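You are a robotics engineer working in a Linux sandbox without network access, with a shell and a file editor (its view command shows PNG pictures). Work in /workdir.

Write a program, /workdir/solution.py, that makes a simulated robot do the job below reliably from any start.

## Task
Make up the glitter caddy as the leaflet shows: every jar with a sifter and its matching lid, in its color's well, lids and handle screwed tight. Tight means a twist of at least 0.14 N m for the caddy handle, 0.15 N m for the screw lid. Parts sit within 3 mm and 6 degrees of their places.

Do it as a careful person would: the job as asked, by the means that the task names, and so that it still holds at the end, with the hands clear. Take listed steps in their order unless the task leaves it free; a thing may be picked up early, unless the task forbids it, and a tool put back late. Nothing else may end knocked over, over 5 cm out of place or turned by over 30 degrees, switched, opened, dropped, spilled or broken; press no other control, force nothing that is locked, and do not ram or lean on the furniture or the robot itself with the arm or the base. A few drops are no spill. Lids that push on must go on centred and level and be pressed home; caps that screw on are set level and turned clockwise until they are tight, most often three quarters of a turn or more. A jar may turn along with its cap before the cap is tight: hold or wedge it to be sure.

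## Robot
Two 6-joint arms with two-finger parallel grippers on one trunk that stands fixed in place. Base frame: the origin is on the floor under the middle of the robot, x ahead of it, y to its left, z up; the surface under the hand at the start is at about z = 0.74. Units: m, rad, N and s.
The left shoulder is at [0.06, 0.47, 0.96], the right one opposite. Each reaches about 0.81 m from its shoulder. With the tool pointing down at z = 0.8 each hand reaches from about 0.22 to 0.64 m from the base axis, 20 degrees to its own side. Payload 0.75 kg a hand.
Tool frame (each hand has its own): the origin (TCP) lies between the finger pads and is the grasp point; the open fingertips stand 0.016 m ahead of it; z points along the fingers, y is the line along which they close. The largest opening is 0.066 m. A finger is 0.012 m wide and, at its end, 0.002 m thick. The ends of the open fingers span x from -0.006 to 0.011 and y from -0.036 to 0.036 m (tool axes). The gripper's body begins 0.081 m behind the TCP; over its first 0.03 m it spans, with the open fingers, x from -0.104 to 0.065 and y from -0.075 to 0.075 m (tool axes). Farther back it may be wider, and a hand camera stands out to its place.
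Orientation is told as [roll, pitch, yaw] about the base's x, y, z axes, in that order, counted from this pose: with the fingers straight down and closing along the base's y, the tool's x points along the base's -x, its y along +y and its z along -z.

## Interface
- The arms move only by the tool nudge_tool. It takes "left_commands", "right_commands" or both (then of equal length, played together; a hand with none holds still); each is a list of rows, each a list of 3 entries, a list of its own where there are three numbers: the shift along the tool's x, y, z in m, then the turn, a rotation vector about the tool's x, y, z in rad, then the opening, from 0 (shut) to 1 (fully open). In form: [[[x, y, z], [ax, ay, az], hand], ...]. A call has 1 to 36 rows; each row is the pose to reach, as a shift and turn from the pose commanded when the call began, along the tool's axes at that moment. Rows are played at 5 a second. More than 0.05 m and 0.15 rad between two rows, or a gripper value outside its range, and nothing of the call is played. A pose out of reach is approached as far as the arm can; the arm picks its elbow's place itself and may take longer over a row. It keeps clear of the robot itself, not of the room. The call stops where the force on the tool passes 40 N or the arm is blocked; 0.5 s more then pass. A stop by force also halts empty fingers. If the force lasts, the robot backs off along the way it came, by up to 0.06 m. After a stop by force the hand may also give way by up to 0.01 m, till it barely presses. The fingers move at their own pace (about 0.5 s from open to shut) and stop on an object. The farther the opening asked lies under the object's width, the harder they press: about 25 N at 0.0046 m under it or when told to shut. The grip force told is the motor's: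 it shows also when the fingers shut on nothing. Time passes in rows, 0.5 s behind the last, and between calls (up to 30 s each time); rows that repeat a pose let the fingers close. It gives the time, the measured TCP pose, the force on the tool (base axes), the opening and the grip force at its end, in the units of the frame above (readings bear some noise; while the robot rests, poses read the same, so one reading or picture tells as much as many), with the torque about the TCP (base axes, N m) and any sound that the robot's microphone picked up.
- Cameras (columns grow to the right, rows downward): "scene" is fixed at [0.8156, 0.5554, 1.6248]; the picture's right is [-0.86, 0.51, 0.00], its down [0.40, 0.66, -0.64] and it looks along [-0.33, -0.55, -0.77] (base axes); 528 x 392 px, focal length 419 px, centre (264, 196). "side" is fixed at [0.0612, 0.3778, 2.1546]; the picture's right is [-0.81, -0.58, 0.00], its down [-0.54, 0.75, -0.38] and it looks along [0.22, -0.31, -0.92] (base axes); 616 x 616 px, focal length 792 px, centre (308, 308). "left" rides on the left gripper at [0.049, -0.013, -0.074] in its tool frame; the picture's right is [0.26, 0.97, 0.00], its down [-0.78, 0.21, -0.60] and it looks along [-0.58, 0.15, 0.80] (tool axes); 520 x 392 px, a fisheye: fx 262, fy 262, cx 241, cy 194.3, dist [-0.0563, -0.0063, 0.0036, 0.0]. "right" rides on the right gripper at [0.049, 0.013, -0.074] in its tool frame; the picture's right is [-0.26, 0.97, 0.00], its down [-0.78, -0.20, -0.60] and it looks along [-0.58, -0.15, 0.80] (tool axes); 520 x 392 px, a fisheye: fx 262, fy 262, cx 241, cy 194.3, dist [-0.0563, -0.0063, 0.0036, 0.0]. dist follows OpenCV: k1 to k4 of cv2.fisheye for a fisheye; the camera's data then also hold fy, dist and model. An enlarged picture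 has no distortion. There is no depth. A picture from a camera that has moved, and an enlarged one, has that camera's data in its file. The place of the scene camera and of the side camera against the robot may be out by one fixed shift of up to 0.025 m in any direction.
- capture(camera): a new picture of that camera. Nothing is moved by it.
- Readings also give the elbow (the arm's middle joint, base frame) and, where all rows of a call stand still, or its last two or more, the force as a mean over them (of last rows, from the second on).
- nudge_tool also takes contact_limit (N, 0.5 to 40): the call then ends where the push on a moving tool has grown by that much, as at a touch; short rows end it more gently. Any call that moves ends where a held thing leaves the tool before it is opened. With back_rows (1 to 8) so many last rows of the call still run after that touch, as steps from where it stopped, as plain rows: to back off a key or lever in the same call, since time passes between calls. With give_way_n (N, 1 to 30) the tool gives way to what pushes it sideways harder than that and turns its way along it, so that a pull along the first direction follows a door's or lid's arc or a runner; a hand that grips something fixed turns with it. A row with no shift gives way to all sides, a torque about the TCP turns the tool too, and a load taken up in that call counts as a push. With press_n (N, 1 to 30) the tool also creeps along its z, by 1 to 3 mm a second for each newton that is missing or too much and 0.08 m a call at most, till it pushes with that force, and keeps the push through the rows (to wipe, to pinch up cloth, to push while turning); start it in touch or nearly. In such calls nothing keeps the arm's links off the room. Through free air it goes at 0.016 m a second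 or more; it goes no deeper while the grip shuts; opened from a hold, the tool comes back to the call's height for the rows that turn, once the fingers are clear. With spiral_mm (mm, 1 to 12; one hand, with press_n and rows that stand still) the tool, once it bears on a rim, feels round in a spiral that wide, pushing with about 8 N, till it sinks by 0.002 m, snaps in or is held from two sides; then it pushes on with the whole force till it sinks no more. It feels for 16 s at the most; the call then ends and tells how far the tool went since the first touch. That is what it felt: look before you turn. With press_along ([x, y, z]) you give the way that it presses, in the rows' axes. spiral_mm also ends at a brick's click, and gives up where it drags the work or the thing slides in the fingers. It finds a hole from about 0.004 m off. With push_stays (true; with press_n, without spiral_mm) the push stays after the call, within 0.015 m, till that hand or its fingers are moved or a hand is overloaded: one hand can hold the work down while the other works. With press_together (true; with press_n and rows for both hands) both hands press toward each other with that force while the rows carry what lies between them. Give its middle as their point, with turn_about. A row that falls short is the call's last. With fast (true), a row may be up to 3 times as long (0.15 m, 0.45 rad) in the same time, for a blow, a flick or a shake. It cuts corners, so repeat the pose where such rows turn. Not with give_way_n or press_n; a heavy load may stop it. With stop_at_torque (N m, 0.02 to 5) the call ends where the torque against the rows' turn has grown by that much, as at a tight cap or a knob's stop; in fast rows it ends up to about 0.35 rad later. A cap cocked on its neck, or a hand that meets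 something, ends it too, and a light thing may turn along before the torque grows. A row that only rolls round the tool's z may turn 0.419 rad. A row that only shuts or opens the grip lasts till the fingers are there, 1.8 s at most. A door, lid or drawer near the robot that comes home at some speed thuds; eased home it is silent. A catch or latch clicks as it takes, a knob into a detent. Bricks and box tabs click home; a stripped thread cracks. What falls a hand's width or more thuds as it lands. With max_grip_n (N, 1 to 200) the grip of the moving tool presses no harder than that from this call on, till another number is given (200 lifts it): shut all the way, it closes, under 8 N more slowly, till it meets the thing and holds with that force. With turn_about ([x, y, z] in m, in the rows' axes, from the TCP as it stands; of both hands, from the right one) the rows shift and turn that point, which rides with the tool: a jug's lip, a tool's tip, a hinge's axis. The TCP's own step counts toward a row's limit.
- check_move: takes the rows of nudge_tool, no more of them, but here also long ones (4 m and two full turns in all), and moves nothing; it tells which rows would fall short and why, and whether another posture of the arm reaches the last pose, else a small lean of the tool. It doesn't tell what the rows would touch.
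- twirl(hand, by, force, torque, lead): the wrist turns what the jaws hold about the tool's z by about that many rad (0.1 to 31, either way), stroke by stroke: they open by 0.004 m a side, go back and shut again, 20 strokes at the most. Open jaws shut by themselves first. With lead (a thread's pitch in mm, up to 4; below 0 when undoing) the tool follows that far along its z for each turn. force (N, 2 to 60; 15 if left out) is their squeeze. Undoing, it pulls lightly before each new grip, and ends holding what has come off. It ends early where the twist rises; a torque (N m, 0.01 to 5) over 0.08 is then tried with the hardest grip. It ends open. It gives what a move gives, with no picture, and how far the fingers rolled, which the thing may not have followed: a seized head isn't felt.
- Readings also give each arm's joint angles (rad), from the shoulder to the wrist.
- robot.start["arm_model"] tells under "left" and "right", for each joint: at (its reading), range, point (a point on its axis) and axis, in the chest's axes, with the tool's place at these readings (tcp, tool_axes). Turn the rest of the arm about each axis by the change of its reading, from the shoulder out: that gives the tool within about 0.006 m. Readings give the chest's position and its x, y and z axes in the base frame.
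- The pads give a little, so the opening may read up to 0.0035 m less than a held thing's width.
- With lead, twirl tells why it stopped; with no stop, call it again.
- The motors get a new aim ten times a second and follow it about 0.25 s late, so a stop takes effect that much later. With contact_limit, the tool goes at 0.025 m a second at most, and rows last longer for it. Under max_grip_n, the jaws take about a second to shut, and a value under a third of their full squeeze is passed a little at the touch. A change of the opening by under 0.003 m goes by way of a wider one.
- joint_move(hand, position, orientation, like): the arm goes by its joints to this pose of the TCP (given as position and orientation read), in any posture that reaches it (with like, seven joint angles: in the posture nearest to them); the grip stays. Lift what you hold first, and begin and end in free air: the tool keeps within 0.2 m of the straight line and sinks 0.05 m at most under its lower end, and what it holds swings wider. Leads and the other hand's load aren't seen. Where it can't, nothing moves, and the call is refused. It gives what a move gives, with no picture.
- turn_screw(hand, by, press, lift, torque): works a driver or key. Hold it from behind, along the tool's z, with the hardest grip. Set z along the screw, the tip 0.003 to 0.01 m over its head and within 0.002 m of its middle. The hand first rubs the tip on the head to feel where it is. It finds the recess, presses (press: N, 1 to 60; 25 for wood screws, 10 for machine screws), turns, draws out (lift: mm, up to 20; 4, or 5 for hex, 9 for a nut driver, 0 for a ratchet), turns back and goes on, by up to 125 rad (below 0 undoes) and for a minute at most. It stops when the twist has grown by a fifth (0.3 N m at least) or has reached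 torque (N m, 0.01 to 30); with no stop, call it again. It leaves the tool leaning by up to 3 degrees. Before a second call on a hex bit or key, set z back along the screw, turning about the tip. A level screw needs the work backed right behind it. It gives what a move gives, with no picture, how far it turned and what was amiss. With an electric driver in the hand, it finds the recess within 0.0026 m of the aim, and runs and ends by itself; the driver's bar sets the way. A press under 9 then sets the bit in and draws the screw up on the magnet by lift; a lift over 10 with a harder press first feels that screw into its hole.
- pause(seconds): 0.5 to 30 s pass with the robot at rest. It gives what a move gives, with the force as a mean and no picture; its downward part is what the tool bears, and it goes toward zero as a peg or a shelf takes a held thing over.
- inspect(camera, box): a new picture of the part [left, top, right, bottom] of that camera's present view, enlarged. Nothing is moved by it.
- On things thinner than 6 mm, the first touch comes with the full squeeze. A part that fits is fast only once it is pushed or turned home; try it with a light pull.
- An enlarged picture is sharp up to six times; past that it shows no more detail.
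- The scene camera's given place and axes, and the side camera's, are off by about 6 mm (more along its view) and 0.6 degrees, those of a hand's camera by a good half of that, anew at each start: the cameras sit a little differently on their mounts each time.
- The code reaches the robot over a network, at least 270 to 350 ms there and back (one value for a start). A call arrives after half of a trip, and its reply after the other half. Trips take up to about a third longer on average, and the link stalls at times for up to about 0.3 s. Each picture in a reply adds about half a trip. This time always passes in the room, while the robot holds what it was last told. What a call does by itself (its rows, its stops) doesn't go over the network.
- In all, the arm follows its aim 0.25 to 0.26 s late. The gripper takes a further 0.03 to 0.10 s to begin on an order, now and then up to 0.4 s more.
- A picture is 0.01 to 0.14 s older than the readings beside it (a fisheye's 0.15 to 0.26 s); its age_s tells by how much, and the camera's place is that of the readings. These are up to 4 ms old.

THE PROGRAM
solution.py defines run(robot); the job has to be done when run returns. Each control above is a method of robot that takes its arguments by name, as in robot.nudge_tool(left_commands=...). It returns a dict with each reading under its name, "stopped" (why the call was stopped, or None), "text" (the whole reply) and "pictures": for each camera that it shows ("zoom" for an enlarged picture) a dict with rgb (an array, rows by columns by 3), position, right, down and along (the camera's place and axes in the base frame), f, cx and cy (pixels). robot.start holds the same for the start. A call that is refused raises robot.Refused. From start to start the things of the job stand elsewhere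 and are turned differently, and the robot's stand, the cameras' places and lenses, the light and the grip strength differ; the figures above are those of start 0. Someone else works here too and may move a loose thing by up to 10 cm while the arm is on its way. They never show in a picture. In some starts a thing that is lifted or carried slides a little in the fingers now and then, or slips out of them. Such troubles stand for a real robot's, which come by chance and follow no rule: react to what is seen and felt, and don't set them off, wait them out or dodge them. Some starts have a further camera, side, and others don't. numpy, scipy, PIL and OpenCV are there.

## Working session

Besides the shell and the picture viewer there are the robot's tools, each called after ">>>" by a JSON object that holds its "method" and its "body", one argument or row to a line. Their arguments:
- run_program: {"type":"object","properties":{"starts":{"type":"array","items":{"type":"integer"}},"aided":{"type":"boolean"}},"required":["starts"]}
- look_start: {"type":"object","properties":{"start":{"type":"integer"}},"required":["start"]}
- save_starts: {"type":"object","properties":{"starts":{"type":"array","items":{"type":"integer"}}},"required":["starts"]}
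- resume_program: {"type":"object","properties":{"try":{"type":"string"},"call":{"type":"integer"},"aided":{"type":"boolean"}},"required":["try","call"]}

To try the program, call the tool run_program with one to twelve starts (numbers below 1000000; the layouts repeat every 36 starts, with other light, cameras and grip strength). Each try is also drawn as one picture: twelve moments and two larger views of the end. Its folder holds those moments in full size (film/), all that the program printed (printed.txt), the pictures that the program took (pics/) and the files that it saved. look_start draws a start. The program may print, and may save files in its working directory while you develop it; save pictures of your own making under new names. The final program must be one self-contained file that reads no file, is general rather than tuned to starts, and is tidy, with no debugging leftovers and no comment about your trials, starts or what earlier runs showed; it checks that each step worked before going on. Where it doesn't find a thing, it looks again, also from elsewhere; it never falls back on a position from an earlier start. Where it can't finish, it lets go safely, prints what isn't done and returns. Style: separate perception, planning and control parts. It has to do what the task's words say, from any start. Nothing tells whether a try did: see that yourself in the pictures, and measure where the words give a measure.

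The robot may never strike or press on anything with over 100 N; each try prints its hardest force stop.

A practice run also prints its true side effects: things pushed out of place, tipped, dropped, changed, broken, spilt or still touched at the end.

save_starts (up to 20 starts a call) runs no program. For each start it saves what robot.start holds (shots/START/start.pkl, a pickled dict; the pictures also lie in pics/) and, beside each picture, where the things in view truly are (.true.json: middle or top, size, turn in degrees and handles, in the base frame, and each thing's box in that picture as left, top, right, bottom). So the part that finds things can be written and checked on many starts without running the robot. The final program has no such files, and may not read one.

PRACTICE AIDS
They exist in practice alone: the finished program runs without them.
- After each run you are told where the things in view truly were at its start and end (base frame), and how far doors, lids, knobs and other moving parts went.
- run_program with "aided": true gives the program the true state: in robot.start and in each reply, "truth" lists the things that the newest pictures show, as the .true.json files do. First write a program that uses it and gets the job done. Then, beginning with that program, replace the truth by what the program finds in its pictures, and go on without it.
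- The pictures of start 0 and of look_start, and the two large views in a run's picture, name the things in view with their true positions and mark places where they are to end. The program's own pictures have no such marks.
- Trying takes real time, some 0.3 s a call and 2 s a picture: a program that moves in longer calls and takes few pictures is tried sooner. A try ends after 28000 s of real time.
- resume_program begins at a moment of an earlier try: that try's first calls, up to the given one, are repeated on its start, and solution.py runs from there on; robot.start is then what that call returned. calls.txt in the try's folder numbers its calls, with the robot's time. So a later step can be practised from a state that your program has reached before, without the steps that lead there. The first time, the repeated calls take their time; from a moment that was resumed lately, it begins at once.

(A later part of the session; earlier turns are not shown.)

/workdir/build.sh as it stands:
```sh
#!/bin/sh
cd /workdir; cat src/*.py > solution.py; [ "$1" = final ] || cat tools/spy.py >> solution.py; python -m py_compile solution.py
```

```bash
cd /workdir && cp -r src exp/src_v8 && python tools/unused.py; cat src/00_head.py src/22_gripper.py; sed -n 48,93p src/44_calibration.py; cat src/60_plan.py
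```

```text
['_']
136
"""Makes up the glitter caddy: jars, sifters, lids and handle, in the leaflet's order."""

import copy
import itertools
import math
from collections import Counter
from contextlib import suppress
from dataclasses import dataclass
from functools import cache, cached_property

import cv2
import numpy as np
from scipy import ndimage
from scipy.linalg import block_diag
from scipy.optimize import least_squares
from scipy.spatial import cKDTree
from scipy.spatial.transform import Rotation

# ======================================================================
# The gripper
# ======================================================================

FULL_GAP = 0.066
PAD = np.array([0.0, 0.0, 0.009])  # where the pads' ends bear, in the tool's frame


def finger_skins(gap):
    """Points on each of the two fingers, in the tool's frame."""
    z = np.array([16.5, 10, 3, -5, -14, -24, -38, -55])
    back, front, thickness = (np.interp(-z, [-16.5, 38, 55], sizes) for sizes in ([-5, -22, -26], [7, 24, 27], [2.5, 22, 22]))
    return np.array([np.concatenate([np.c_[x, side * (gap * 500 + depth * thickness), z]
                                     for x in (back, (back + front) / 2, front) for depth in (0, 1)]) for side in (-1, 1)]) / 1000


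@cache
def gripper_points(gap):
    """Points on the gripper's skin, with a margin round its body."""
    rail = itertools.product((-25, 0, 25), range(-80, 81, 16), (-74, -105))
    camera = itertools.product((40, 70), (-25, 0, 25), (-64, -90))
    housing = itertools.product((-115, -95, -75, -55, -35), (-36, -12, 12, 36), (-99, -150))
    wrist = itertools.product((-35, 35), (-35, 0, 35), (-150, -195, -240))
    return np.concatenate([*finger_skins(gap), np.array([*rail, *camera, *housing, *wrist]) / 1000])



    def balance(self, views):
        """Takes the camera's colour cast from how it shows the mat."""
        samples = []
        for view in views:
            tint = np.dstack(chroma(view.levels)) - MAT_CHROMA
            grey = np.all(np.abs(tint) < [0.09, 0.13], axis=2) & (view.rgb.min(axis=2) > 80) & (view.rgb.max(axis=2) < 190)
            samples.append(tint[grey] + view.cast)
        self.cast = np.median(np.concatenate(samples + [[self.cast]]), axis=0)

    def camera(self, view, errors):
        return self.chain.forward(view.motors + errors[:6]) @ self.told_mount.stepped(errors[6:])

    def sensitivity(self, joints, point):
        """How each error shifts and turns a thing seen at this point."""
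        tool, axes, pivots = self.chain.links(joints)
        camera = tool @ self.mount
        axes = np.r_[axes, np.zeros((3, 3)), camera.R.T]
        shifts = np.cross(axes, point - np.r_[pivots, [camera.p] * 6])
        shifts[6:9] = camera.R.T
        return np.r_[shifts.T, axes.T]


def calibrate(eyes, sightings):
    """Sets the eyes' errors so that all sightings (view, caddy's pose in the camera) agree.

    Returns the caddy's pose and by how far each sighting misses it."""
    first = sightings[0][0].pose @ sightings[0][1]
    flat = Pose(rotation(UP * bearing(first.R[:, 0])), [*first.p[:2], MAT_TOP + CADDY_HEIGHT])

    def errors_of(values):
        return {eye: values[6 + 12 * i:18 + 12 * i] * HandEye.SPREAD for i, eye in enumerate(eyes)}

    def residuals(values):
        caddy, errors = flat.stepped(values[:6] * 0.01), errors_of(values)
        misses = [caddy.step_to(view.eye.camera(view, errors[view.eye]) @ seen) / SIGHTING_NOISE for view, seen in sightings]
        return np.r_[np.ravel(misses), values[2:5] * [25, 10, 10], values[6:]]

    start = np.r_[np.zeros(6), np.ravel([eye.errors / HandEye.SPREAD for eye in eyes])]
    values = least_squares(residuals, start, loss="soft_l1", f_scale=2.0, ftol=1e-5).x
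    for eye, errors in errors_of(values).items():
        eye.errors = errors
    caddy = flat.stepped(values[:6] * 0.01 * [1, 1, 1, 0, 0, 1])
    return caddy, [norm((view.eye.camera(view, view.eye.errors) @ seen).p - caddy.p) for view, seen in sightings]


# ======================================================================
# Planning: grasps, places and paths
# ======================================================================

SCREWING_SIDE, HELPING_SIDE = SIDES = "right", "left"
STATION_REACH = 0.505  # from the screwing arm's shoulder to the caddy's stud
LIFT = 0.06
STAND_OFF = Pose(p=[0.0, 0.0, -0.065])  # from a grasp to where the hand has a last look
SLANTS = np.radians([0, *np.ravel(np.outer([10, 20, 30, 38, 46, 55, 65, 78, 90, 102, 117, 134, 150, 165], [1, -1])), 180])
SEATING_SLANT = {JAR: np.radians([-21, 39]), SIFTER: np.radians([-21, 21]), LID: (-0.01, 0.01), HANDLE: (-0.01, 0.01)}
ROOM_TO_GRASP, ROOM_TO_LEAVE = 0.009, 0.005
MAKESHIFTS = ((ROOM_TO_GRASP, 0.0, 0.0), (0.004, 0.0, 0.8),  # room, rise, cost
              (0.004, 0.004, 1.2), (0.004, 0.008, 1.6), (0.004, 0.012, 2.2))


def holding(shape, slant):
    """A part's pose in the tool's frame when the fingers lean against its axis by the slant."""
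    R = rotation([0, slant, 0]) @ np.diag([1.0, -1.0, -1.0])
    return Pose(R, PAD - R[:, 2] * np.interp(abs(slant), [0.8, 1.4], [shape.grip, shape.waist]))


def holds_for(part):
    """The ways to hold a part, with their slants. A disc on its edge may also be taken by its faces."""
    holds = [(slant, holding(part.shape, slant)) for slant in SLANTS]
    if part.shape in (LID, SIFTER) and abs(part.pose.z[2]) < 0.7:
        holds += [(math.pi, Pose.along([0, way, 0], PAD + UP * part.shape.radius / 2)) for way in (-1, 1)]
    return holds


def open_gap(shape, hold, room):
    return min(FULL_GAP, shape.width(hold) + 2 * room)


def has_purchase(shape, hold):
    """Whether both fingers close on enough of a part that has this pose in the tool's frame."""
    return all(shape.penetration(hold.inverse() @ skin) > 0.0025 for skin in finger_skins(shape.width(hold) - 0.008))


def brought_to(tool, hold, goal):
    """The tool's pose, least changed, in which what it holds has the goal's place and axis."""
    return Pose(rotation_onto((tool @ hold).z, goal.z) @ (tool @ hold).R, goal.p) @ hold.inverse()


class Obstacles:
    """All that stands on the table, grown by a margin: the crowded parts in the caddy as they are, the rest as height maps."""

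    def __init__(self, world, *without, across=0.003, above=0.0015):
        self.placed, self.margin = [part for part in world.others(*without) if part.placed], across
        self.sure, self.unsure, self.crowd = (cv2.dilate(layer, Grid.disc(across)) + above for layer in
                                              (world.heights(*without, *self.placed), world.clutter, world.heights(*without)))

    @classmethod
    def for_travel(cls, world, load):
        """With wide margins, and wherever someone may have pushed a loose part since it was seen."""
        obstacles = cls(world, load, across=0.018, above=0.015)
        for part in world.loose:
            if part is not load:
                near = Grid.distances(part.pose.p) < 0.125
                obstacles.sure[near] = np.maximum(obstacles.sure[near], part.cloud[:, 2].max() + 0.01)
        return obstacles

    def cost(self, points):
        """About 1 for a solid collision; less for a graze, or where clutter only may be."""
        index, z = Grid.index(points), points[..., 2]
        sure = np.clip((self.sure[index] - z) / 0.004, 0, 1)
        unsure = np.clip((self.unsure[index] - z) / 0.008, 0, 1) * np.interp(z, [0.77, 0.84], [0.8, 0.2])
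        close = points[self.crowd[index] > z]
        depths = [part.shape.penetration(part.pose.inverse() @ close) for part in self.placed] if len(close) else []
        crowded = np.interp(max(depths, default=-1.0), [-self.margin, 0.0, 0.02], [0.0, 0.25, 3.0])
        return float(sure.max() + unsure.max() + sure.mean() + unsure.mean() + crowded)


@dataclass
class Stance:
    cost: float
    tool: Pose


def best_stance(chain, shape, pose, hold, room, obstacles, roll=0.0, failed=()):
    """The best way round a part's axis for the hand to hold it at this pose, with room to open, if there is one."""
    stances, points = [], np.concatenate([gripper_points(open_gap(shape, hold, room)), *finger_skins(shape.width(hold))])
    for turn in np.arange(24) * math.pi / 12:
        tool = pose @ Pose(rotation(UP * turn)) @ hold.inverse()
        if tool.z[2] < 0.1 and all(map(chain.reaches, (tool, tool.raised(LIFT), tool @ STAND_OFF))):
            joints = chain.inverse(tool)
            if abs(joints[5]) < 2.7:
                approach = tool @ points - np.outer([0, 0.015, 0.035], tool.z)[:, None]
                strain = 8 * max(0.0, chain.stretch(tool) - 0.93) + 0.1 * abs(joints[3]) + 0.04 * abs(joints[5] - roll)
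                strain += 0.7 * sum(norm(tool.step_to(other) * [10, 10, 10, 1, 1, 1]) < 0.3 for other in failed)
                stances.append(Stance(10 * obstacles.cost(approach) + strain + (1 + tool.z[2]), tool))
    return min(stances, key=lambda stance: stance.cost, default=None)


@dataclass
class Grasp(Stance):
    side: str
    slant: float
    hold: Pose
    gap: float


@dataclass
class Transfer:
    """One arm takes a part at the grasp and brings it to the goal."""
    cost: float
    grasp: Grasp
    goal: Pose
    seats: bool


class Planner:
    TOLERABLE = 5.0

    def __init__(self, world, chains):
        self.world, self.chains = world, chains
        self.failed = []  # the stances that were tried since a part was last picked up

    def release(self, part, side, hold, goal, obstacles, roll=0.0):
        """How to hold a part at a goal. On the mat it may be let go from a little higher."""
        goal = goal if self.world.over_caddy(goal.p) else goal.raised(0.005)
        return best_stance(self.chains[side], part.shape, goal, hold, ROOM_TO_LEAVE, obstacles, roll, self.failed)

    def grasps(self, part, obstacles):
        """The best grasp for each arm and slant; with a narrower opening or higher up where there is little room."""
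        shape = part.shape
        for (side, chain), (slant, hold) in itertools.product(self.chains.items(), holds_for(part)):
            found = []
            for room, rise, cost in MAKESHIFTS:
                stance = best_stance(chain, shape, part.pose.raised(rise), hold, room, obstacles, failed=self.failed)
                if not stance or not has_purchase(shape, held := stance.tool.inverse() @ part.pose):
                    break
                found.append(Grasp(stance.cost + cost, stance.tool, side, slant, held, open_gap(shape, hold, room)))
                if stance.cost < 1.0:
                    break
            yield from sorted(found, key=lambda grasp: grasp.cost)[:1]

    def transfer(self, part, keep_out=None):
        """The next move of a part: to its seat if one grasp does it, else to a better spot on the mat.

        With keep_out (points), it only moves away from those."""
        world, others = self.world, Obstacles(self.world, part)
        grasps = list(self.grasps(part, others))

        def options(goal, chosen, extra, obstacles=others):
            for grasp in chosen:
                if release := self.release(part, grasp.side, grasp.hold, goal, obstacles):
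                    yield Transfer(grasp.cost + release.cost + 0.5 * abs(grasp.slant) + extra, grasp, goal, seats=not extra)

        def stages():
            if keep_out is None:
                low, high = SEATING_SLANT[part.shape]
                yield options(world.seat(part), [grasp for grasp in grasps if low < grasp.slant < high], 0.0,
                              Obstacles(world, part, *world.under(part)))
            spots = self._free_spots(part, keep_out)
            for cost, spot in spots:
                yield options(world.rest(part, UP, spot), grasps, 1.5 + cost)
            for cost, spot in spots[:5] if part.pose.z[2] < -0.3 else ():
                yield options(world.rest(part, -UP, spot), grasps, 6.0 + cost)
            for (cost, spot), axis in itertools.product(spots[:15], circle(6)) if part.pose.z[2] < 0.8 else ():
                goal = world.rest(part, axis, spot)
                if (righting := self._righting_cost(part, goal, others)) < self.TOLERABLE:
                    yield options(goal, grasps, 1.5 + cost + righting + 1.5 * (part.pose.z[2] > -0.3))

        found = []
        for count, stage in enumerate(stages()):
            found += stage
            if count % 5 == 0 and any(option.cost < self.TOLERABLE - 2 * option.seats for option in found):
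                break
        return min(found, key=lambda option: option.cost, default=None)

    def blocker(self, part, grasp):
        """A loose neighbour without which a part would be much easier to take than by this grasp."""
        def cost_without(other):
            return min([grasp.cost] + [option.cost for option in self.grasps(part, Obstacles(self.world, part, other))])
        neighbours = [other for other in self.world.covers(part.pose.p, part) if not other.placed and grasp.cost > 2]
        return next((other for other in neighbours if cost_without(other) < grasp.cost - 1.5), None)

    def _righting_cost(self, part, lying, obstacles):
        """What it will take to stand a part upright from a pose on its side."""
        upright = self.world.rest(part, UP, lying.p)
        stances = ([self.release(part, side, holding(part.shape, slant), pose, obstacles) for pose in (lying.raised(-0.005), upright)]
                   for side in SIDES for slant in np.radians([-46, 46]))
        return min((grasp.cost + release.cost for grasp, release in stances if grasp and release), default=math.inf)

    def put_down(self, part, side, hold):
        """A free spot, upright or else lying, for a part that is in the hand."""
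        obstacles = Obstacles(self.world, part)
        for axis in (UP, *circle(4), -UP, part.pose.z):
            for _, spot in self._free_spots(part):
                goal = self.world.rest(part, axis, spot)
                release = self.release(part, side, hold, goal, obstacles)
                if release and release.cost < self.TOLERABLE:
                    return goal
        return None

    def _free_spots(self, part, keep_out=None):
        """Roomy spots on the mat with their costs, those first that the screwing arm reaches best."""
        taken = (self.world.heights(part) > MAT_TOP + 0.002) | (self.world.clutter > 0)
        room = ndimage.distance_transform_edt(~taken) * Grid.CELL
        for point in [self.world.caddy.p] if keep_out is None else keep_out:
            room = np.minimum(room, Grid.distances(point) - CADDY_RADIUS - 0.01)
        reach = Grid.distances(self.chains[SCREWING_SIDE].shoulder)
        costs = 20 * np.maximum(0.06 - room, 0) + 6 * np.maximum(reach - 0.53, 0) + Grid.distances(part.pose.p)
        costs += 0.1 * sum(Grid.distances(tool.p) < 0.08 for tool in self.failed)
        costs[(room < 0.036) | (self.world.mat.margin < 0.028)] = np.inf
        spots = []
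        while len(spots) < 30 and np.isfinite(costs.min()):
            cell = np.unravel_index(costs.argmin(), costs.shape)
            spots.append((costs[cell], Grid.POINTS[cell]))
            costs[Grid.distances(Grid.POINTS[cell]) < 0.05] = np.inf
        return spots

    def caddy_track(self):
        """Points from the caddy to where one hand reaches every well from straight above."""
        world, helper = self.world, self.chains[HELPING_SIDE]
        allowed = (Grid.distances(self.chains[SCREWING_SIDE].shoulder) < STATION_REACH) & (world.mat.margin > 0.08)
        clear = ndimage.distance_transform_edt(world.clutter == 0) * Grid.CELL

        def cost(track):
            return (norm(level(track[-1] - helper.shoulder)) + 0.02 * len(self.in_the_way(track))
                    + max(0.0, CADDY_RADIUS - Grid.at(world.mat.margin, track[-1]))
                    + 3 * max(0.0, CADDY_RADIUS + 0.01 - Grid.at(clear, track[-1])))

        stations = Grid.POINTS[::2, ::2][allowed[::2, ::2]] + UP * world.caddy.p[2]
        return min((np.linspace(world.caddy.p, station, 8) for station in stations), key=cost)

    def caddy_in_reach(self):
        return norm(level(self.world.caddy.p - self.chains[SCREWING_SIDE].shoulder)) < STATION_REACH + 0.012

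    def in_the_way(self, track):
        def gap(part):
            return np.linalg.norm(level(track[:, None] - [*part.ends, part.pose.p]), axis=2).min() - CADDY_RADIUS - part.shape.radius
        return [part for part in self.world.loose if gap(part) < (0.022 if part.shape is HANDLE else 0.012)]

    def sequence(self):
        """All parts in the leaflet's order, each kind beginning with the well that is hardest to reach.

        The sifters are alike, so those near the helping arm are given the wells near it."""
        world, helper, screwer = self.world, self.chains[HELPING_SIDE].shoulder, self.chains[SCREWING_SIDE].shoulder
        jars = sorted(world.jars, key=lambda jar: -norm(world.seat(jar).p - helper))
        sifters = sorted(world.sifters, key=lambda sifter: -norm(sifter.pose.p - helper) if sifter.pose else 0)
        for sifter, jar in zip(sifters, jars):
            sifter.well = jar.well
        lids = sorted(world.lids, key=lambda lid: -norm(world.caddy @ well_centre(lid.well) - screwer))
        return [*jars, *sifters, *lids, world.handle]


def route(chain, joints, goal, points, obstacles):
    """Joint angles from here to a pose, over what is in the way and no higher than that takes."""
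    start, options = chain.forward(joints), []
    lowest = min(start.p[2], goal.p[2])
    for rise in np.arange(0, 0.3, 0.015):
        first, last = (chain.nearest(pose.raised(max(0.0, lowest + rise - pose.p[2]))) for pose in (start, goal))
        cruise = joint_steps(chain.inverse(first), chain.inverse(last), np.array([0.02, 0.03, 0.04, 0.08, 0.06, 0.15]))
        poses = [chain.forward(step) for step in cruise]
        cost = obstacles.cost(np.array([pose @ points for pose in poses])) + any(map(chain.is_cramped, poses))
        options.append((cost + 0.5 * rise, first, cruise, last))
        if cost == 0:
            break
    _, first, cruise, last = min(options, key=lambda option: option[0])
    return chain.line(start, first) + cruise + chain.line(last, goal)


def is_high(tool):
    """Whether the gripper is above even the tallest part."""
    return (tool @ gripper_points(FULL_GAP))[:, 2].min() > MAT_TOP + HANDLE.length + 0.03


def viewpoint(chain, mount, point, distance, slant=0.2, swing=0.0):
    """A tool pose from which the hand's camera looks down at a point, as nearly as asked as the arm allows."""
    aim = unit(mount.z + 1.2 * UP)
    changes = lattice(([0.05, 0, 0], -8, 20), ([0, 0.3, 0], -4, 4), ([0, 0, 0.03], -2, 4))
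    for tilt, turn, farther in changes[np.argsort(np.linalg.norm(changes * [1, 0.7, 6], axis=1))]:
        R = tool_axes(bearing(point - chain.shoulder) + swing + turn, slant + tilt - angle_between(aim, UP))
        tool = Pose(R, point - R @ (mount.p + (distance + farther) * aim))
        if chain.reaches(tool) and is_high(tool):
            return tool
    return resting_pose(chain)


def resting_pose(chain):
    return Pose(tool_axes(0.0), chain.shoulder + [0.3, 0.0, 0.06])


def peeping_pose(eye, tool, point, closeness):
    """The tool, shifted a little so that its camera sees the point past what it holds."""
    camera = tool @ eye.mount
    sight = unit(tool.z + closeness * camera.z)
    shift = level(point - camera.p - sight * (point - camera.p)[2] / min(sight[2], -0.5))
    poses = [tool.shifted(unit(shift) * min(norm(shift), most)) for most in (0.06, 0.04, 0.02)]
    return next(filter(eye.chain.reaches, map(eye.chain.nearest, poses)), tool)


def calibration_postures(eye, point, count):
    """Postures, high over everything, whose views of a point tell most about an arm's errors."""
    chain, mount, options = eye.chain, eye.mount, []
    for pitch, lean, roll, distance in itertools.product((0, 0.35, 0.7, 1.0), (-0.35, 0, 0.35),
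                                                         (-1.6, -0.8, 0, 0.8, 1.6), (0.22, 0.26, 0.3, 0.36)):
        R = tool_axes(bearing(point - chain.shoulder), pitch) @ rotation([lean, 0, 0]) @ rotation([0, 0, roll])
        tool = Pose(R, point - R @ (mount.p + distance * unit(mount.z + 0.6 * UP)))
        steep = unit((tool @ mount).p - point)[2] > 0.6
        if steep and is_high(tool) and chain.reaches(tool) and tool.p[0] < point[0] + 0.02:
            joints = chain.inverse(tool)
            gains = np.c_[eye.sensitivity(joints, point) * HandEye.SPREAD, np.diag([0.05, 0.05, 0.05, 0, 0, 0.1])]
            gains /= SIGHTING_NOISE[:, None]
            options.append((joints, gains.T @ gains))
    known, postures = np.eye(18), []
    while options and len(postures) < count:
        joints, gain = options.pop(int(np.argmax([np.linalg.slogdet(known + option[1])[1] for option in options])))
        known = known + gain
        postures.append(joints)
    return sorted(postures, key=lambda joints: joints[5])
```

```bash
cd /workdir && for a in "058_start778 281" "058_start782 320" "057_start770 317"; do set -- $a; echo == $a; awk -v n="$2" '$0~"^SETBACK #"n{f=1} f&&!/nudge|zoom|joint|0.00 vis/{print; k++} k>11{exit}' runs/$1/log.txt | cut -c1-120; done; grep -B12 "^SETBACK #320" runs/058_start782/log.txt | cut -c1-150
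```

```text
== 058_start778 281
SETBACK #281 the sifter for the gold well isn't where it was sup 0.71 vis 1.00
STEP #281 _recover sifter for the gold well
 caddy sup 0.83 vis 0.99 step [-0.3 -0.   0.  -0.1] 
  # loose white sifter 0.80 vis 3.0 [ 473.6 -140.3  811.5] ax[0. 0.]
  # loose white sifter 0.80 vis 3.0 [ 473.5 -140.3  811.5] ax[0. 0.]
  # loose white sifter 0.34 vis 2.0 [386.1 -57.7 806.1] ax[ 4.3 15.5]
  # loose white sifter 0.26 vis 1.5 [325.9 -92.2 835. ] ax[18.7 -3. ]
  # loose white sifter 0.80 vis 3.0 [ 473.5 -140.3  811.5] ax[0. 0.]
ROUND white sifter [ 473.5 -140.3  811.5] ax[0. 0.] 
STEP #289 transfer sifter for the gold well
  # loose white sifter 0.49 vis 0.6 [661.8 -87.5 756.4] ax[-7.   0.2 -7.2]
  # loose white sifter 0.92 vis 3.0 [ 473.6 -140.4  811.2] ax[0. 0.]
== 058_start782 320
SETBACK #320 the sifter for the gold well isn't where it was sup 0.48 vis 0.27
STEP #320 _recover sifter for the gold well
 caddy sup 0.88 vis 1.00 step [ 0.  -0.6  0.   0.1] 
  # loose white sifter 0.89 vis 2.8 [362.4  35.7 755.9] ax[0. 0.]
ROUND white sifter [362.4  35.7 755.9] ax[0. 0.] 
STEP #328 transfer sifter for the gold well
PICK t582 white sifter for the gold well [362.4  35.7 755.9] ax[0. 0.] right cost 0.0/0.1 slant 10 gap 54 seat
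 spot sup 0.64 vis 0.80 [361.9  36.1 757.5] ax[ 0.  -0.2] 
 lined [-1.1 -1.3  5.5]
 hold sup 0.89 vis 0.70 grip pt [-0.4 -0.1  9.7] ax [10.5 -0. ] [360.   35.3 814.9] ax[0.9 0.1] 
 hold sup 0.86 vis 0.71 grip pt [-0.2 -0.2  9.8] ax [10.8  0.1] [466.3 -59.  838.8] ax[0.1 0.6] 
 caddy sup 0.79 vis 0.56 step [-0.6  0.4  0.  -0.1] 
== 057_start770 317
SETBACK #317 the sifter for the gold well isn't where it was sup 0.68 vis 1.00
STEP #317 _recover sifter for the gold well
 caddy sup 0.82 vis 1.00 step [ 0.4 -0.1  0.  -0. ] 
  # loose white sifter 0.47 vis 1.0 [703.3   1.1 756.5] ax[ 6.7 -5.   5.5]
  # loose white sifter 0.44 vis 1.0 [694.3 152.5 754.5] ax[ 19.1 -22.3]
  # loose white sifter 0.82 vis 3.0 [ 478.4 -130.3  811.6] ax[0. 0.]
  # loose white sifter 0.80 vis 3.0 [ 478.1 -130.5  812.2] ax[0. 0.]
  # loose white sifter 0.41 vis 2.0 [372.6 -66.7 778.3] ax[-6.   1.7  7.8]
  # loose white sifter 0.28 vis 2.7 [359.3 -81.5 773.8] ax[7.8 6.2 0.1]
  # loose white sifter 0.82 vis 3.0 [ 478.4 -130.3  811.6] ax[0. 0.]
ROUND blue lid [ 367.6 -276.2  759.2] ax[-0.4 -0.2] 
ROUND white sifter [ 478.4 -130.3  811.6] ax[0. 0.] 
  #311 nudge l 2  t557 [520.9 210.1 770.8] q6 -0.00 F [ 5 -3  4] Tz -0.02 gap 34.4/26  
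  #312 nudge l 6  t559 [517.7 211.7 825.5] q6 0.00 F [ 2 -2 -5] Tz 0.04 gap 34.4/26  
  #313 zoom ['pick', 'check_hold']
 hold sup 0.92 vis 0.65 grip pt [-1.4  0.3  7.5] ax [ 0.8 -0.2] [518.8 211.4 811.2] ax[ 1.5 -1.1] 
  #314 nudge l 9  t562 [378.9  25.9 812.2] q6 0.09 F [-7  9  2] Tz 0.02 gap 34.4/26  
  #315 zoom ['put_down', '_bring_over']
 hold sup 1.31 vis 0.21 grip pt [-2.3  0.5  9.1] ax [-2.3  0.2] [380.4  23.5 796.3] ax[-0.8  2.5] 
  #316 nudge l 5  t565 [362.2  36.4 784.2] q6 0.07 F [ 1 -1  2] Tz 0.02 gap 34.4/26  
  #317 nudge l 5  t566 [362.3  36.2 771.2] q6 0.07 F [ 0 -1  3] Tz 0.05 gap 34.4/26  
  #318 nudge l 2  t568 [362.3  36.5 770.8] q6 0.07 F [0 2 3] Tz 0.07 gap 46.5/0  
  #319 nudge l 6  t570 [360.9  38.5 826.3] q6 0.08 F [ 2  0 -4] Tz 0.00 gap 46.5/0  
  #320 zoom ['put_down', 'spot']
SETBACK #320 the sifter for the gold well isn't where it was sup 0.48 vis 0.27
```

```bash
cd /workdir && ./build.sh final && wc -l solution.py && grep -n "open(\|pickle\|truth\|print(\|imwrite" solution.py; tail -12 solution.py; md5sum solution.py; cp solution.py exp/final_1.py
```

```text
2216 solution.py
2214:        print(f"Stopped: {setback}. Not done:", ", ".join(str(part) for part in job.world.parts if not part.done))
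            self.scout.find_caddy_again(arm)
        self.scout.look_round(arm, level(site) + UP * MAT_TOP)


def run(robot):
    job = Job(robot)
    try:
        job.assemble()
    except Setback as setback:
        print(f"Stopped: {setback}. Not done:", ", ".join(str(part) for part in job.world.parts if not part.done))
    finally:
        job.wind_up()
335e107ed87dad2fac95800d5aba148e  solution.py
```

>>> {"method": "run_program", "body": {
  "starts": [783,784,785,786,790,791]
}}

```text
start 783: the program ran to its end; ended at 1408 s after 716 calls; force stops 0; side effects: none; picture: runs/059_start783/film.png
truly, at the start (base frame, m): caddy base middle [0.481, -0.06, 0.765], turned 94.0 degrees; sifter middle [0.487, 0.301, 0.756], turned 90.0 degrees; sealed glitter jar middle [0.291, 0.34, 0.776], turned 8.0 degrees; sifter middle [0.436, 0.224, 0.756], turned -32.0 degrees; sealed glitter jar middle [0.27, 0.167, 0.773], turned -58.0 degrees; sifter middle [0.572, -0.214, 0.756], turned 42.0 degrees; sealed glitter jar middle [0.358, 0.233, 0.776], turned 49.0 degrees; sifter middle [0.293, 0.099, 0.756], turned -16.0 degrees; sealed glitter jar middle [0.418, 0.449, 0.772], turned 53.0 degrees; sifter middle [0.328, -0.228, 0.756], turned -171.0 degrees; sealed glitter jar middle [0.562, 0.098, 0.776], turned 106.0 degrees; caddy handle middle [0.298, -0.361, 0.804], turned 108.0 degrees; screw lid middle [0.421, -0.443, 0.756], turned -148.0 degrees; screw lid middle [0.489, -0.276, 0.759], turned -114.0 degrees; screw lid middle [0.652, -0.294, 0.751], turned 143.0 degrees; screw lid middle [0.295, -0.149, 0.759], turned -109.0 degrees
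truly, at the end (base frame, m): caddy base middle [0.379, -0.077, 0.765], turned 90.0 degrees; sifter middle [0.435, -0.042, 0.812], turned -171.0 degrees; sealed glitter jar middle [0.324, -0.076, 0.782], turned -162.0 degrees; sifter middle [0.324, -0.075, 0.812], turned 70.0 degrees; sealed glitter jar middle [0.367, -0.134, 0.782], turned -150.0 degrees; sifter middle [0.436, -0.111, 0.812], turned -167.0 degrees; sealed glitter jar middle [0.436, -0.112, 0.782], turned 23.0 degrees; sifter middle [0.367, -0.019, 0.812], turned 124.0 degrees; sealed glitter jar middle [0.435, -0.041, 0.782], turned 107.0 degrees; sifter middle [0.367, -0.135, 0.812], turned -30.0 degrees; sealed glitter jar middle [0.367, -0.018, 0.782], turned -142.0 degrees; caddy handle middle [0.385, -0.077, 0.826], turned -78.0 degrees; screw lid middle [0.324, -0.076, 0.811], turned -16.0 degrees; screw lid middle [0.367, -0.134, 0.811], turned 102.0 degrees; screw lid middle [0.436, -0.112, 0.811], turned 5.0 degrees; screw lid middle [0.435, -0.041, 0.811], turned -139.0 degrees

start 784: the program ran to its end; ended at 1357 s after 680 calls; force stops 0; side effects: none; picture: runs/059_start784/film.png
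truly, at the start (base frame, m): caddy base middle [0.486, -0.05, 0.765], turned -90.0 degrees; sifter middle [0.379, 0.371, 0.756], turned 127.0 degrees; sealed glitter jar middle [0.515, 0.244, 0.776], turned -55.0 degrees; sifter middle [0.278, 0.335, 0.753], turned -101.0 degrees; sealed glitter jar middle [0.389, 0.108, 0.776], turned 146.0 degrees; sifter middle [0.586, -0.184, 0.756], turned 6.0 degrees; sealed glitter jar middle [0.376, 0.282, 0.776], turned 57.0 degrees; sifter middle [0.383, -0.324, 0.756], turned 172.0 degrees; sealed glitter jar middle [0.336, 0.031, 0.776], turned -127.0 degrees; sifter middle [0.278, -0.235, 0.753], turned 57.0 degrees; sealed glitter jar middle [0.307, 0.259, 0.776], turned 0.0 degrees; caddy handle middle [0.554, -0.529, 0.796], turned -107.0 degrees; screw lid middle [0.287, -0.393, 0.759], turned -69.0 degrees; screw lid middle [0.602, -0.337, 0.759], turned 100.0 degrees; screw lid middle [0.399, -0.461, 0.759], turned 49.0 degrees; screw lid middle [0.547, -0.447, 0.759], turned -168.0 degrees
truly, at the end (base frame, m): caddy base middle [0.398, -0.089, 0.765], turned -93.0 degrees; sifter middle [0.415, -0.031, 0.812], turned 116.0 degrees; sealed glitter jar middle [0.454, -0.091, 0.782], turned -77.0 degrees; sifter middle [0.345, -0.049, 0.812], turned -49.0 degrees; sealed glitter jar middle [0.415, -0.03, 0.782], turned 18.0 degrees; sifter middle [0.454, -0.092, 0.812], turned 128.0 degrees; sealed glitter jar middle [0.345, -0.048, 0.782], turned 12.0 degrees; sifter middle [0.408, -0.147, 0.812], turned -57.0 degrees; sealed glitter jar middle [0.34, -0.121, 0.782], turned -163.0 degrees; sifter middle [0.34, -0.121, 0.812], turned 19.0 degrees; sealed glitter jar middle [0.408, -0.147, 0.782], turned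 -136.0 degrees; caddy handle middle [0.393, -0.089, 0.826], turned 158.0 degrees; screw lid middle [0.454, -0.091, 0.811], turned 130.0 degrees; screw lid middle [0.415, -0.03, 0.811], turned -14.0 degrees; screw lid middle [0.345, -0.048, 0.811], turned 129.0 degrees; screw lid middle [0.34, -0.121, 0.811], turned -136.0 degrees

start 785: the program ran to its end; ended at 1470 s after 734 calls; force stops 0; side effects: none; picture: runs/059_start785/film.png
truly, at the start (base frame, m): caddy base middle [0.518, 0.008, 0.765], turned 89.0 degrees; sifter middle [0.291, 0.338, 0.756], turned -122.0 degrees; sealed glitter jar middle [0.407, 0.279, 0.776], turned 29.0 degrees; sifter middle [0.279, 0.049, 0.753], turned 76.0 degrees; sealed glitter jar middle [0.315, 0.249, 0.776], turned 79.0 degrees; sifter middle [0.525, 0.154, 0.756], turned -119.0 degrees; sealed glitter jar middle [0.352, 0.163, 0.776], turned -41.0 degrees; sifter middle [0.275, 0.122, 0.752], turned 145.0 degrees; sealed glitter jar middle [0.443, 0.195, 0.776], turned 97.0 degrees; sifter middle [0.309, -0.347, 0.756], turned 6.0 degrees; sealed glitter jar middle [0.419, 0.419, 0.776], turned 90.0 degrees; caddy handle middle [0.388, -0.231, 0.804], turned 172.0 degrees; screw lid middle [0.461, -0.333, 0.759], turned -153.0 degrees; screw lid middle [0.302, -0.205, 0.759], turned 158.0 degrees; screw lid middle [0.385, -0.387, 0.759], turned -176.0 degrees; screw lid middle [0.571, -0.141, 0.759], turned -104.0 degrees
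truly, at the end (base frame, m): caddy base middle [0.377, -0.069, 0.765], turned 88.0 degrees; sifter middle [0.368, -0.009, 0.812], turned -122.0 degrees; sealed glitter jar middle [0.322, -0.066, 0.782], turned -106.0 degrees; sifter middle [0.435, -0.034, 0.812], turned 129.0 degrees; sealed glitter jar middle [0.362, -0.126, 0.782], turned -73.0 degrees; sifter middle [0.363, -0.127, 0.812], turned -151.0 degrees; sealed glitter jar middle [0.433, -0.106, 0.782], turned -59.0 degrees; sifter middle [0.321, -0.067, 0.812], turned 100.0 degrees; sealed glitter jar middle [0.435, -0.033, 0.782], turned 32.0 degrees; sifter middle [0.432, -0.107, 0.812], turned 151.0 degrees; sealed glitter jar middle [0.367, -0.009, 0.782], turned 77.0 degrees; caddy handle middle [0.383, -0.07, 0.826], turned -14.0 degrees; screw lid middle [0.322, -0.066, 0.811], turned -159.0 degrees; screw lid middle [0.362, -0.126, 0.811], turned -133.0 degrees; screw lid middle [0.433, -0.106, 0.811], turned 42.0 degrees; screw lid middle [0.435, -0.033, 0.811], turned 49.0 degrees

start 786: the program ran to its end; ended at 1416 s after 710 calls; force stops 0; side effects: none; picture: runs/059_start786/film.png
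truly, at the start (base frame, m): caddy base middle [0.513, -0.064, 0.765], turned 176.0 degrees; sifter middle [0.426, 0.277, 0.756], turned 119.0 degrees; sealed glitter jar middle [0.632, 0.261, 0.776], turned 59.0 degrees; sifter middle [0.494, 0.113, 0.756], turned 119.0 degrees; sealed glitter jar middle [0.407, 0.363, 0.776], turned 0.0 degrees; sifter middle [0.314, -0.009, 0.748], turned 31.0 degrees; sealed glitter jar middle [0.315, 0.345, 0.772], turned 2.0 degrees; sifter middle [0.336, -0.21, 0.756], turned -54.0 degrees; sealed glitter jar middle [0.558, 0.199, 0.776], turned -81.0 degrees; sifter middle [0.323, -0.142, 0.752], turned 97.0 degrees; sealed glitter jar middle [0.488, 0.213, 0.776], turned -4.0 degrees; caddy handle middle [0.409, -0.199, 0.804], turned 20.0 degrees; screw lid middle [0.491, -0.332, 0.759], turned 134.0 degrees; screw lid middle [0.505, -0.447, 0.759], turned -107.0 degrees; screw lid middle [0.366, -0.458, 0.759], turned 7.0 degrees; screw lid middle [0.515, -0.245, 0.759], turned -150.0 degrees
truly, at the end (base frame, m): caddy base middle [0.42, -0.116, 0.765], turned 175.0 degrees; sifter middle [0.389, -0.055, 0.812], turned -145.0 degrees; sealed glitter jar middle [0.415, -0.171, 0.782], turned -123.0 degrees; sifter middle [0.36, -0.123, 0.812], turned -142.0 degrees; sealed glitter jar middle [0.478, -0.134, 0.782], turned -175.0 degrees; sifter middle [0.463, -0.063, 0.812], turned 156.0 degrees; sealed glitter jar middle [0.462, -0.063, 0.782], turned -128.0 degrees; sifter middle [0.479, -0.134, 0.812], turned -171.0 degrees; sealed glitter jar middle [0.389, -0.056, 0.782], turned 16.0 degrees; sifter middle [0.416, -0.171, 0.812], turned -86.0 degrees; sealed glitter jar middle [0.36, -0.123, 0.782], turned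 85.0 degrees; caddy handle middle [0.421, -0.11, 0.826], turned -78.0 degrees; screw lid middle [0.415, -0.171, 0.811], turned 65.0 degrees; screw lid middle [0.478, -0.134, 0.811], turned 123.0 degrees; screw lid middle [0.462, -0.063, 0.811], turned -114.0 degrees; screw lid middle [0.389, -0.056, 0.811], turned 46.0 degrees

start 790: the program ran to its end; ended at 1446 s after 703 calls; force stops 0; side effects: none; picture: runs/059_start790/film.png
truly, at the start (base frame, m): caddy base middle [0.495, 0.034, 0.765], turned 8.0 degrees; sifter middle [0.505, 0.206, 0.756], turned 26.0 degrees; sealed glitter jar middle [0.513, 0.429, 0.776], turned 6.0 degrees; sifter middle [0.394, 0.202, 0.756], turned 118.0 degrees; sealed glitter jar middle [0.341, 0.139, 0.776], turned 7.0 degrees; sifter middle [0.308, -0.319, 0.756], turned -171.0 degrees; sealed glitter jar middle [0.503, 0.312, 0.776], turned -46.0 degrees; sifter middle [0.539, -0.332, 0.756], turned -91.0 degrees; sealed glitter jar middle [0.299, 0.017, 0.776], turned -85.0 degrees; sifter middle [0.604, -0.402, 0.756], turned -172.0 degrees; sealed glitter jar middle [0.314, 0.3, 0.776], turned -1.0 degrees; caddy handle middle [0.546, -0.469, 0.796], turned 102.0 degrees; screw lid middle [0.333, -0.192, 0.759], turned -9.0 degrees; screw lid middle [0.47, -0.358, 0.759], turned -117.0 degrees; screw lid middle [0.586, -0.254, 0.759], turned -96.0 degrees; screw lid middle [0.45, -0.157, 0.759], turned 69.0 degrees
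truly, at the end (base frame, m): caddy base middle [0.392, -0.071, 0.765], turned 7.0 degrees; sifter middle [0.332, -0.063, 0.812], turned 122.0 degrees; sealed glitter jar middle [0.385, -0.014, 0.782], turned 94.0 degrees; sifter middle [0.385, -0.014, 0.812], turned -112.0 degrees; sealed glitter jar middle [0.332, -0.063, 0.782], turned 118.0 degrees; sifter middle [0.449, -0.05, 0.812], turned -20.0 degrees; sealed glitter jar middle [0.362, -0.129, 0.782], turned 117.0 degrees; sifter middle [0.362, -0.13, 0.812], turned -78.0 degrees; sealed glitter jar middle [0.434, -0.121, 0.782], turned 24.0 degrees; sifter middle [0.435, -0.122, 0.812], turned -17.0 degrees; sealed glitter jar middle [0.449, -0.05, 0.782], turned -120.0 degrees; caddy handle middle [0.392, -0.077, 0.826], turned 33.0 degrees; screw lid middle [0.385, -0.014, 0.811], turned -12.0 degrees; screw lid middle [0.332, -0.063, 0.811], turned 107.0 degrees; screw lid middle [0.362, -0.129, 0.811], turned -17.0 degrees; screw lid middle [0.434, -0.121, 0.811], turned 35.0 degrees

start 791: the program ran to its end; ended at 2080 s after 1022 calls; force stops 0; side effects: none; picture: runs/059_start791/film.png
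truly, at the start (base frame, m): caddy base middle [0.536, -0.05, 0.765], turned -90.0 degrees; sifter middle [0.359, 0.333, 0.756], turned 94.0 degrees; sealed glitter jar middle [0.604, 0.289, 0.776], turned -33.0 degrees; sifter middle [0.386, 0.07, 0.756], turned -165.0 degrees; sealed glitter jar middle [0.467, 0.118, 0.776], turned -84.0 degrees; sifter middle [0.544, 0.103, 0.756], turned -59.0 degrees; sealed glitter jar middle [0.487, 0.192, 0.776], turned -170.0 degrees; sifter middle [0.426, -0.296, 0.756], turned -166.0 degrees; sealed glitter jar middle [0.388, 0.219, 0.776], turned -42.0 degrees; sifter middle [0.432, -0.492, 0.752], turned 17.0 degrees; sealed glitter jar middle [0.468, 0.296, 0.776], turned -173.0 degrees; caddy handle middle [0.513, -0.382, 0.804], turned -46.0 degrees; screw lid middle [0.376, -0.205, 0.759], turned 70.0 degrees; screw lid middle [0.329, -0.329, 0.758], turned -141.0 degrees; screw lid middle [0.588, -0.261, 0.759], turned 143.0 degrees; screw lid middle [0.321, -0.057, 0.756], turned 17.0 degrees
truly, at the end (base frame, m): caddy base middle [0.44, -0.134, 0.765], turned -91.0 degrees; sifter middle [0.385, -0.097, 0.812], turned -78.0 degrees; sealed glitter jar middle [0.497, -0.136, 0.782], turned 55.0 degrees; sifter middle [0.455, -0.076, 0.812], turned -52.0 degrees; sealed glitter jar middle [0.455, -0.076, 0.782], turned 32.0 degrees; sifter middle [0.383, -0.169, 0.812], turned 96.0 degrees; sealed glitter jar middle [0.385, -0.097, 0.782], turned 154.0 degrees; sifter middle [0.497, -0.136, 0.812], turned -4.0 degrees; sealed glitter jar middle [0.384, -0.169, 0.782], turned -96.0 degrees; sifter middle [0.453, -0.192, 0.812], turned -137.0 degrees; sealed glitter jar middle [0.454, -0.193, 0.782],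 turned -99.0 degrees; caddy handle middle [0.434, -0.134, 0.826], turned 143.0 degrees; screw lid middle [0.497, -0.136, 0.811], turned -4.0 degrees; screw lid middle [0.455, -0.076, 0.811], turned -114.0 degrees; screw lid middle [0.385, -0.097, 0.811], turned -108.0 degrees; screw lid middle [0.384, -0.169, 0.811], turned -150.0 degrees
```

```bash
cd /workdir && md5sum solution.py && ls runs | tail -12 && ls runs/059_start791
```

```text
335e107ed87dad2fac95800d5aba148e  solution.py
058_start773
058_start775
058_start777
058_start778
058_start781
058_start782
059_start783
059_start784
059_start785
059_start786
059_start790
059_start791
calls.txt
film
film.png
pics
printed.txt
solution.py
```

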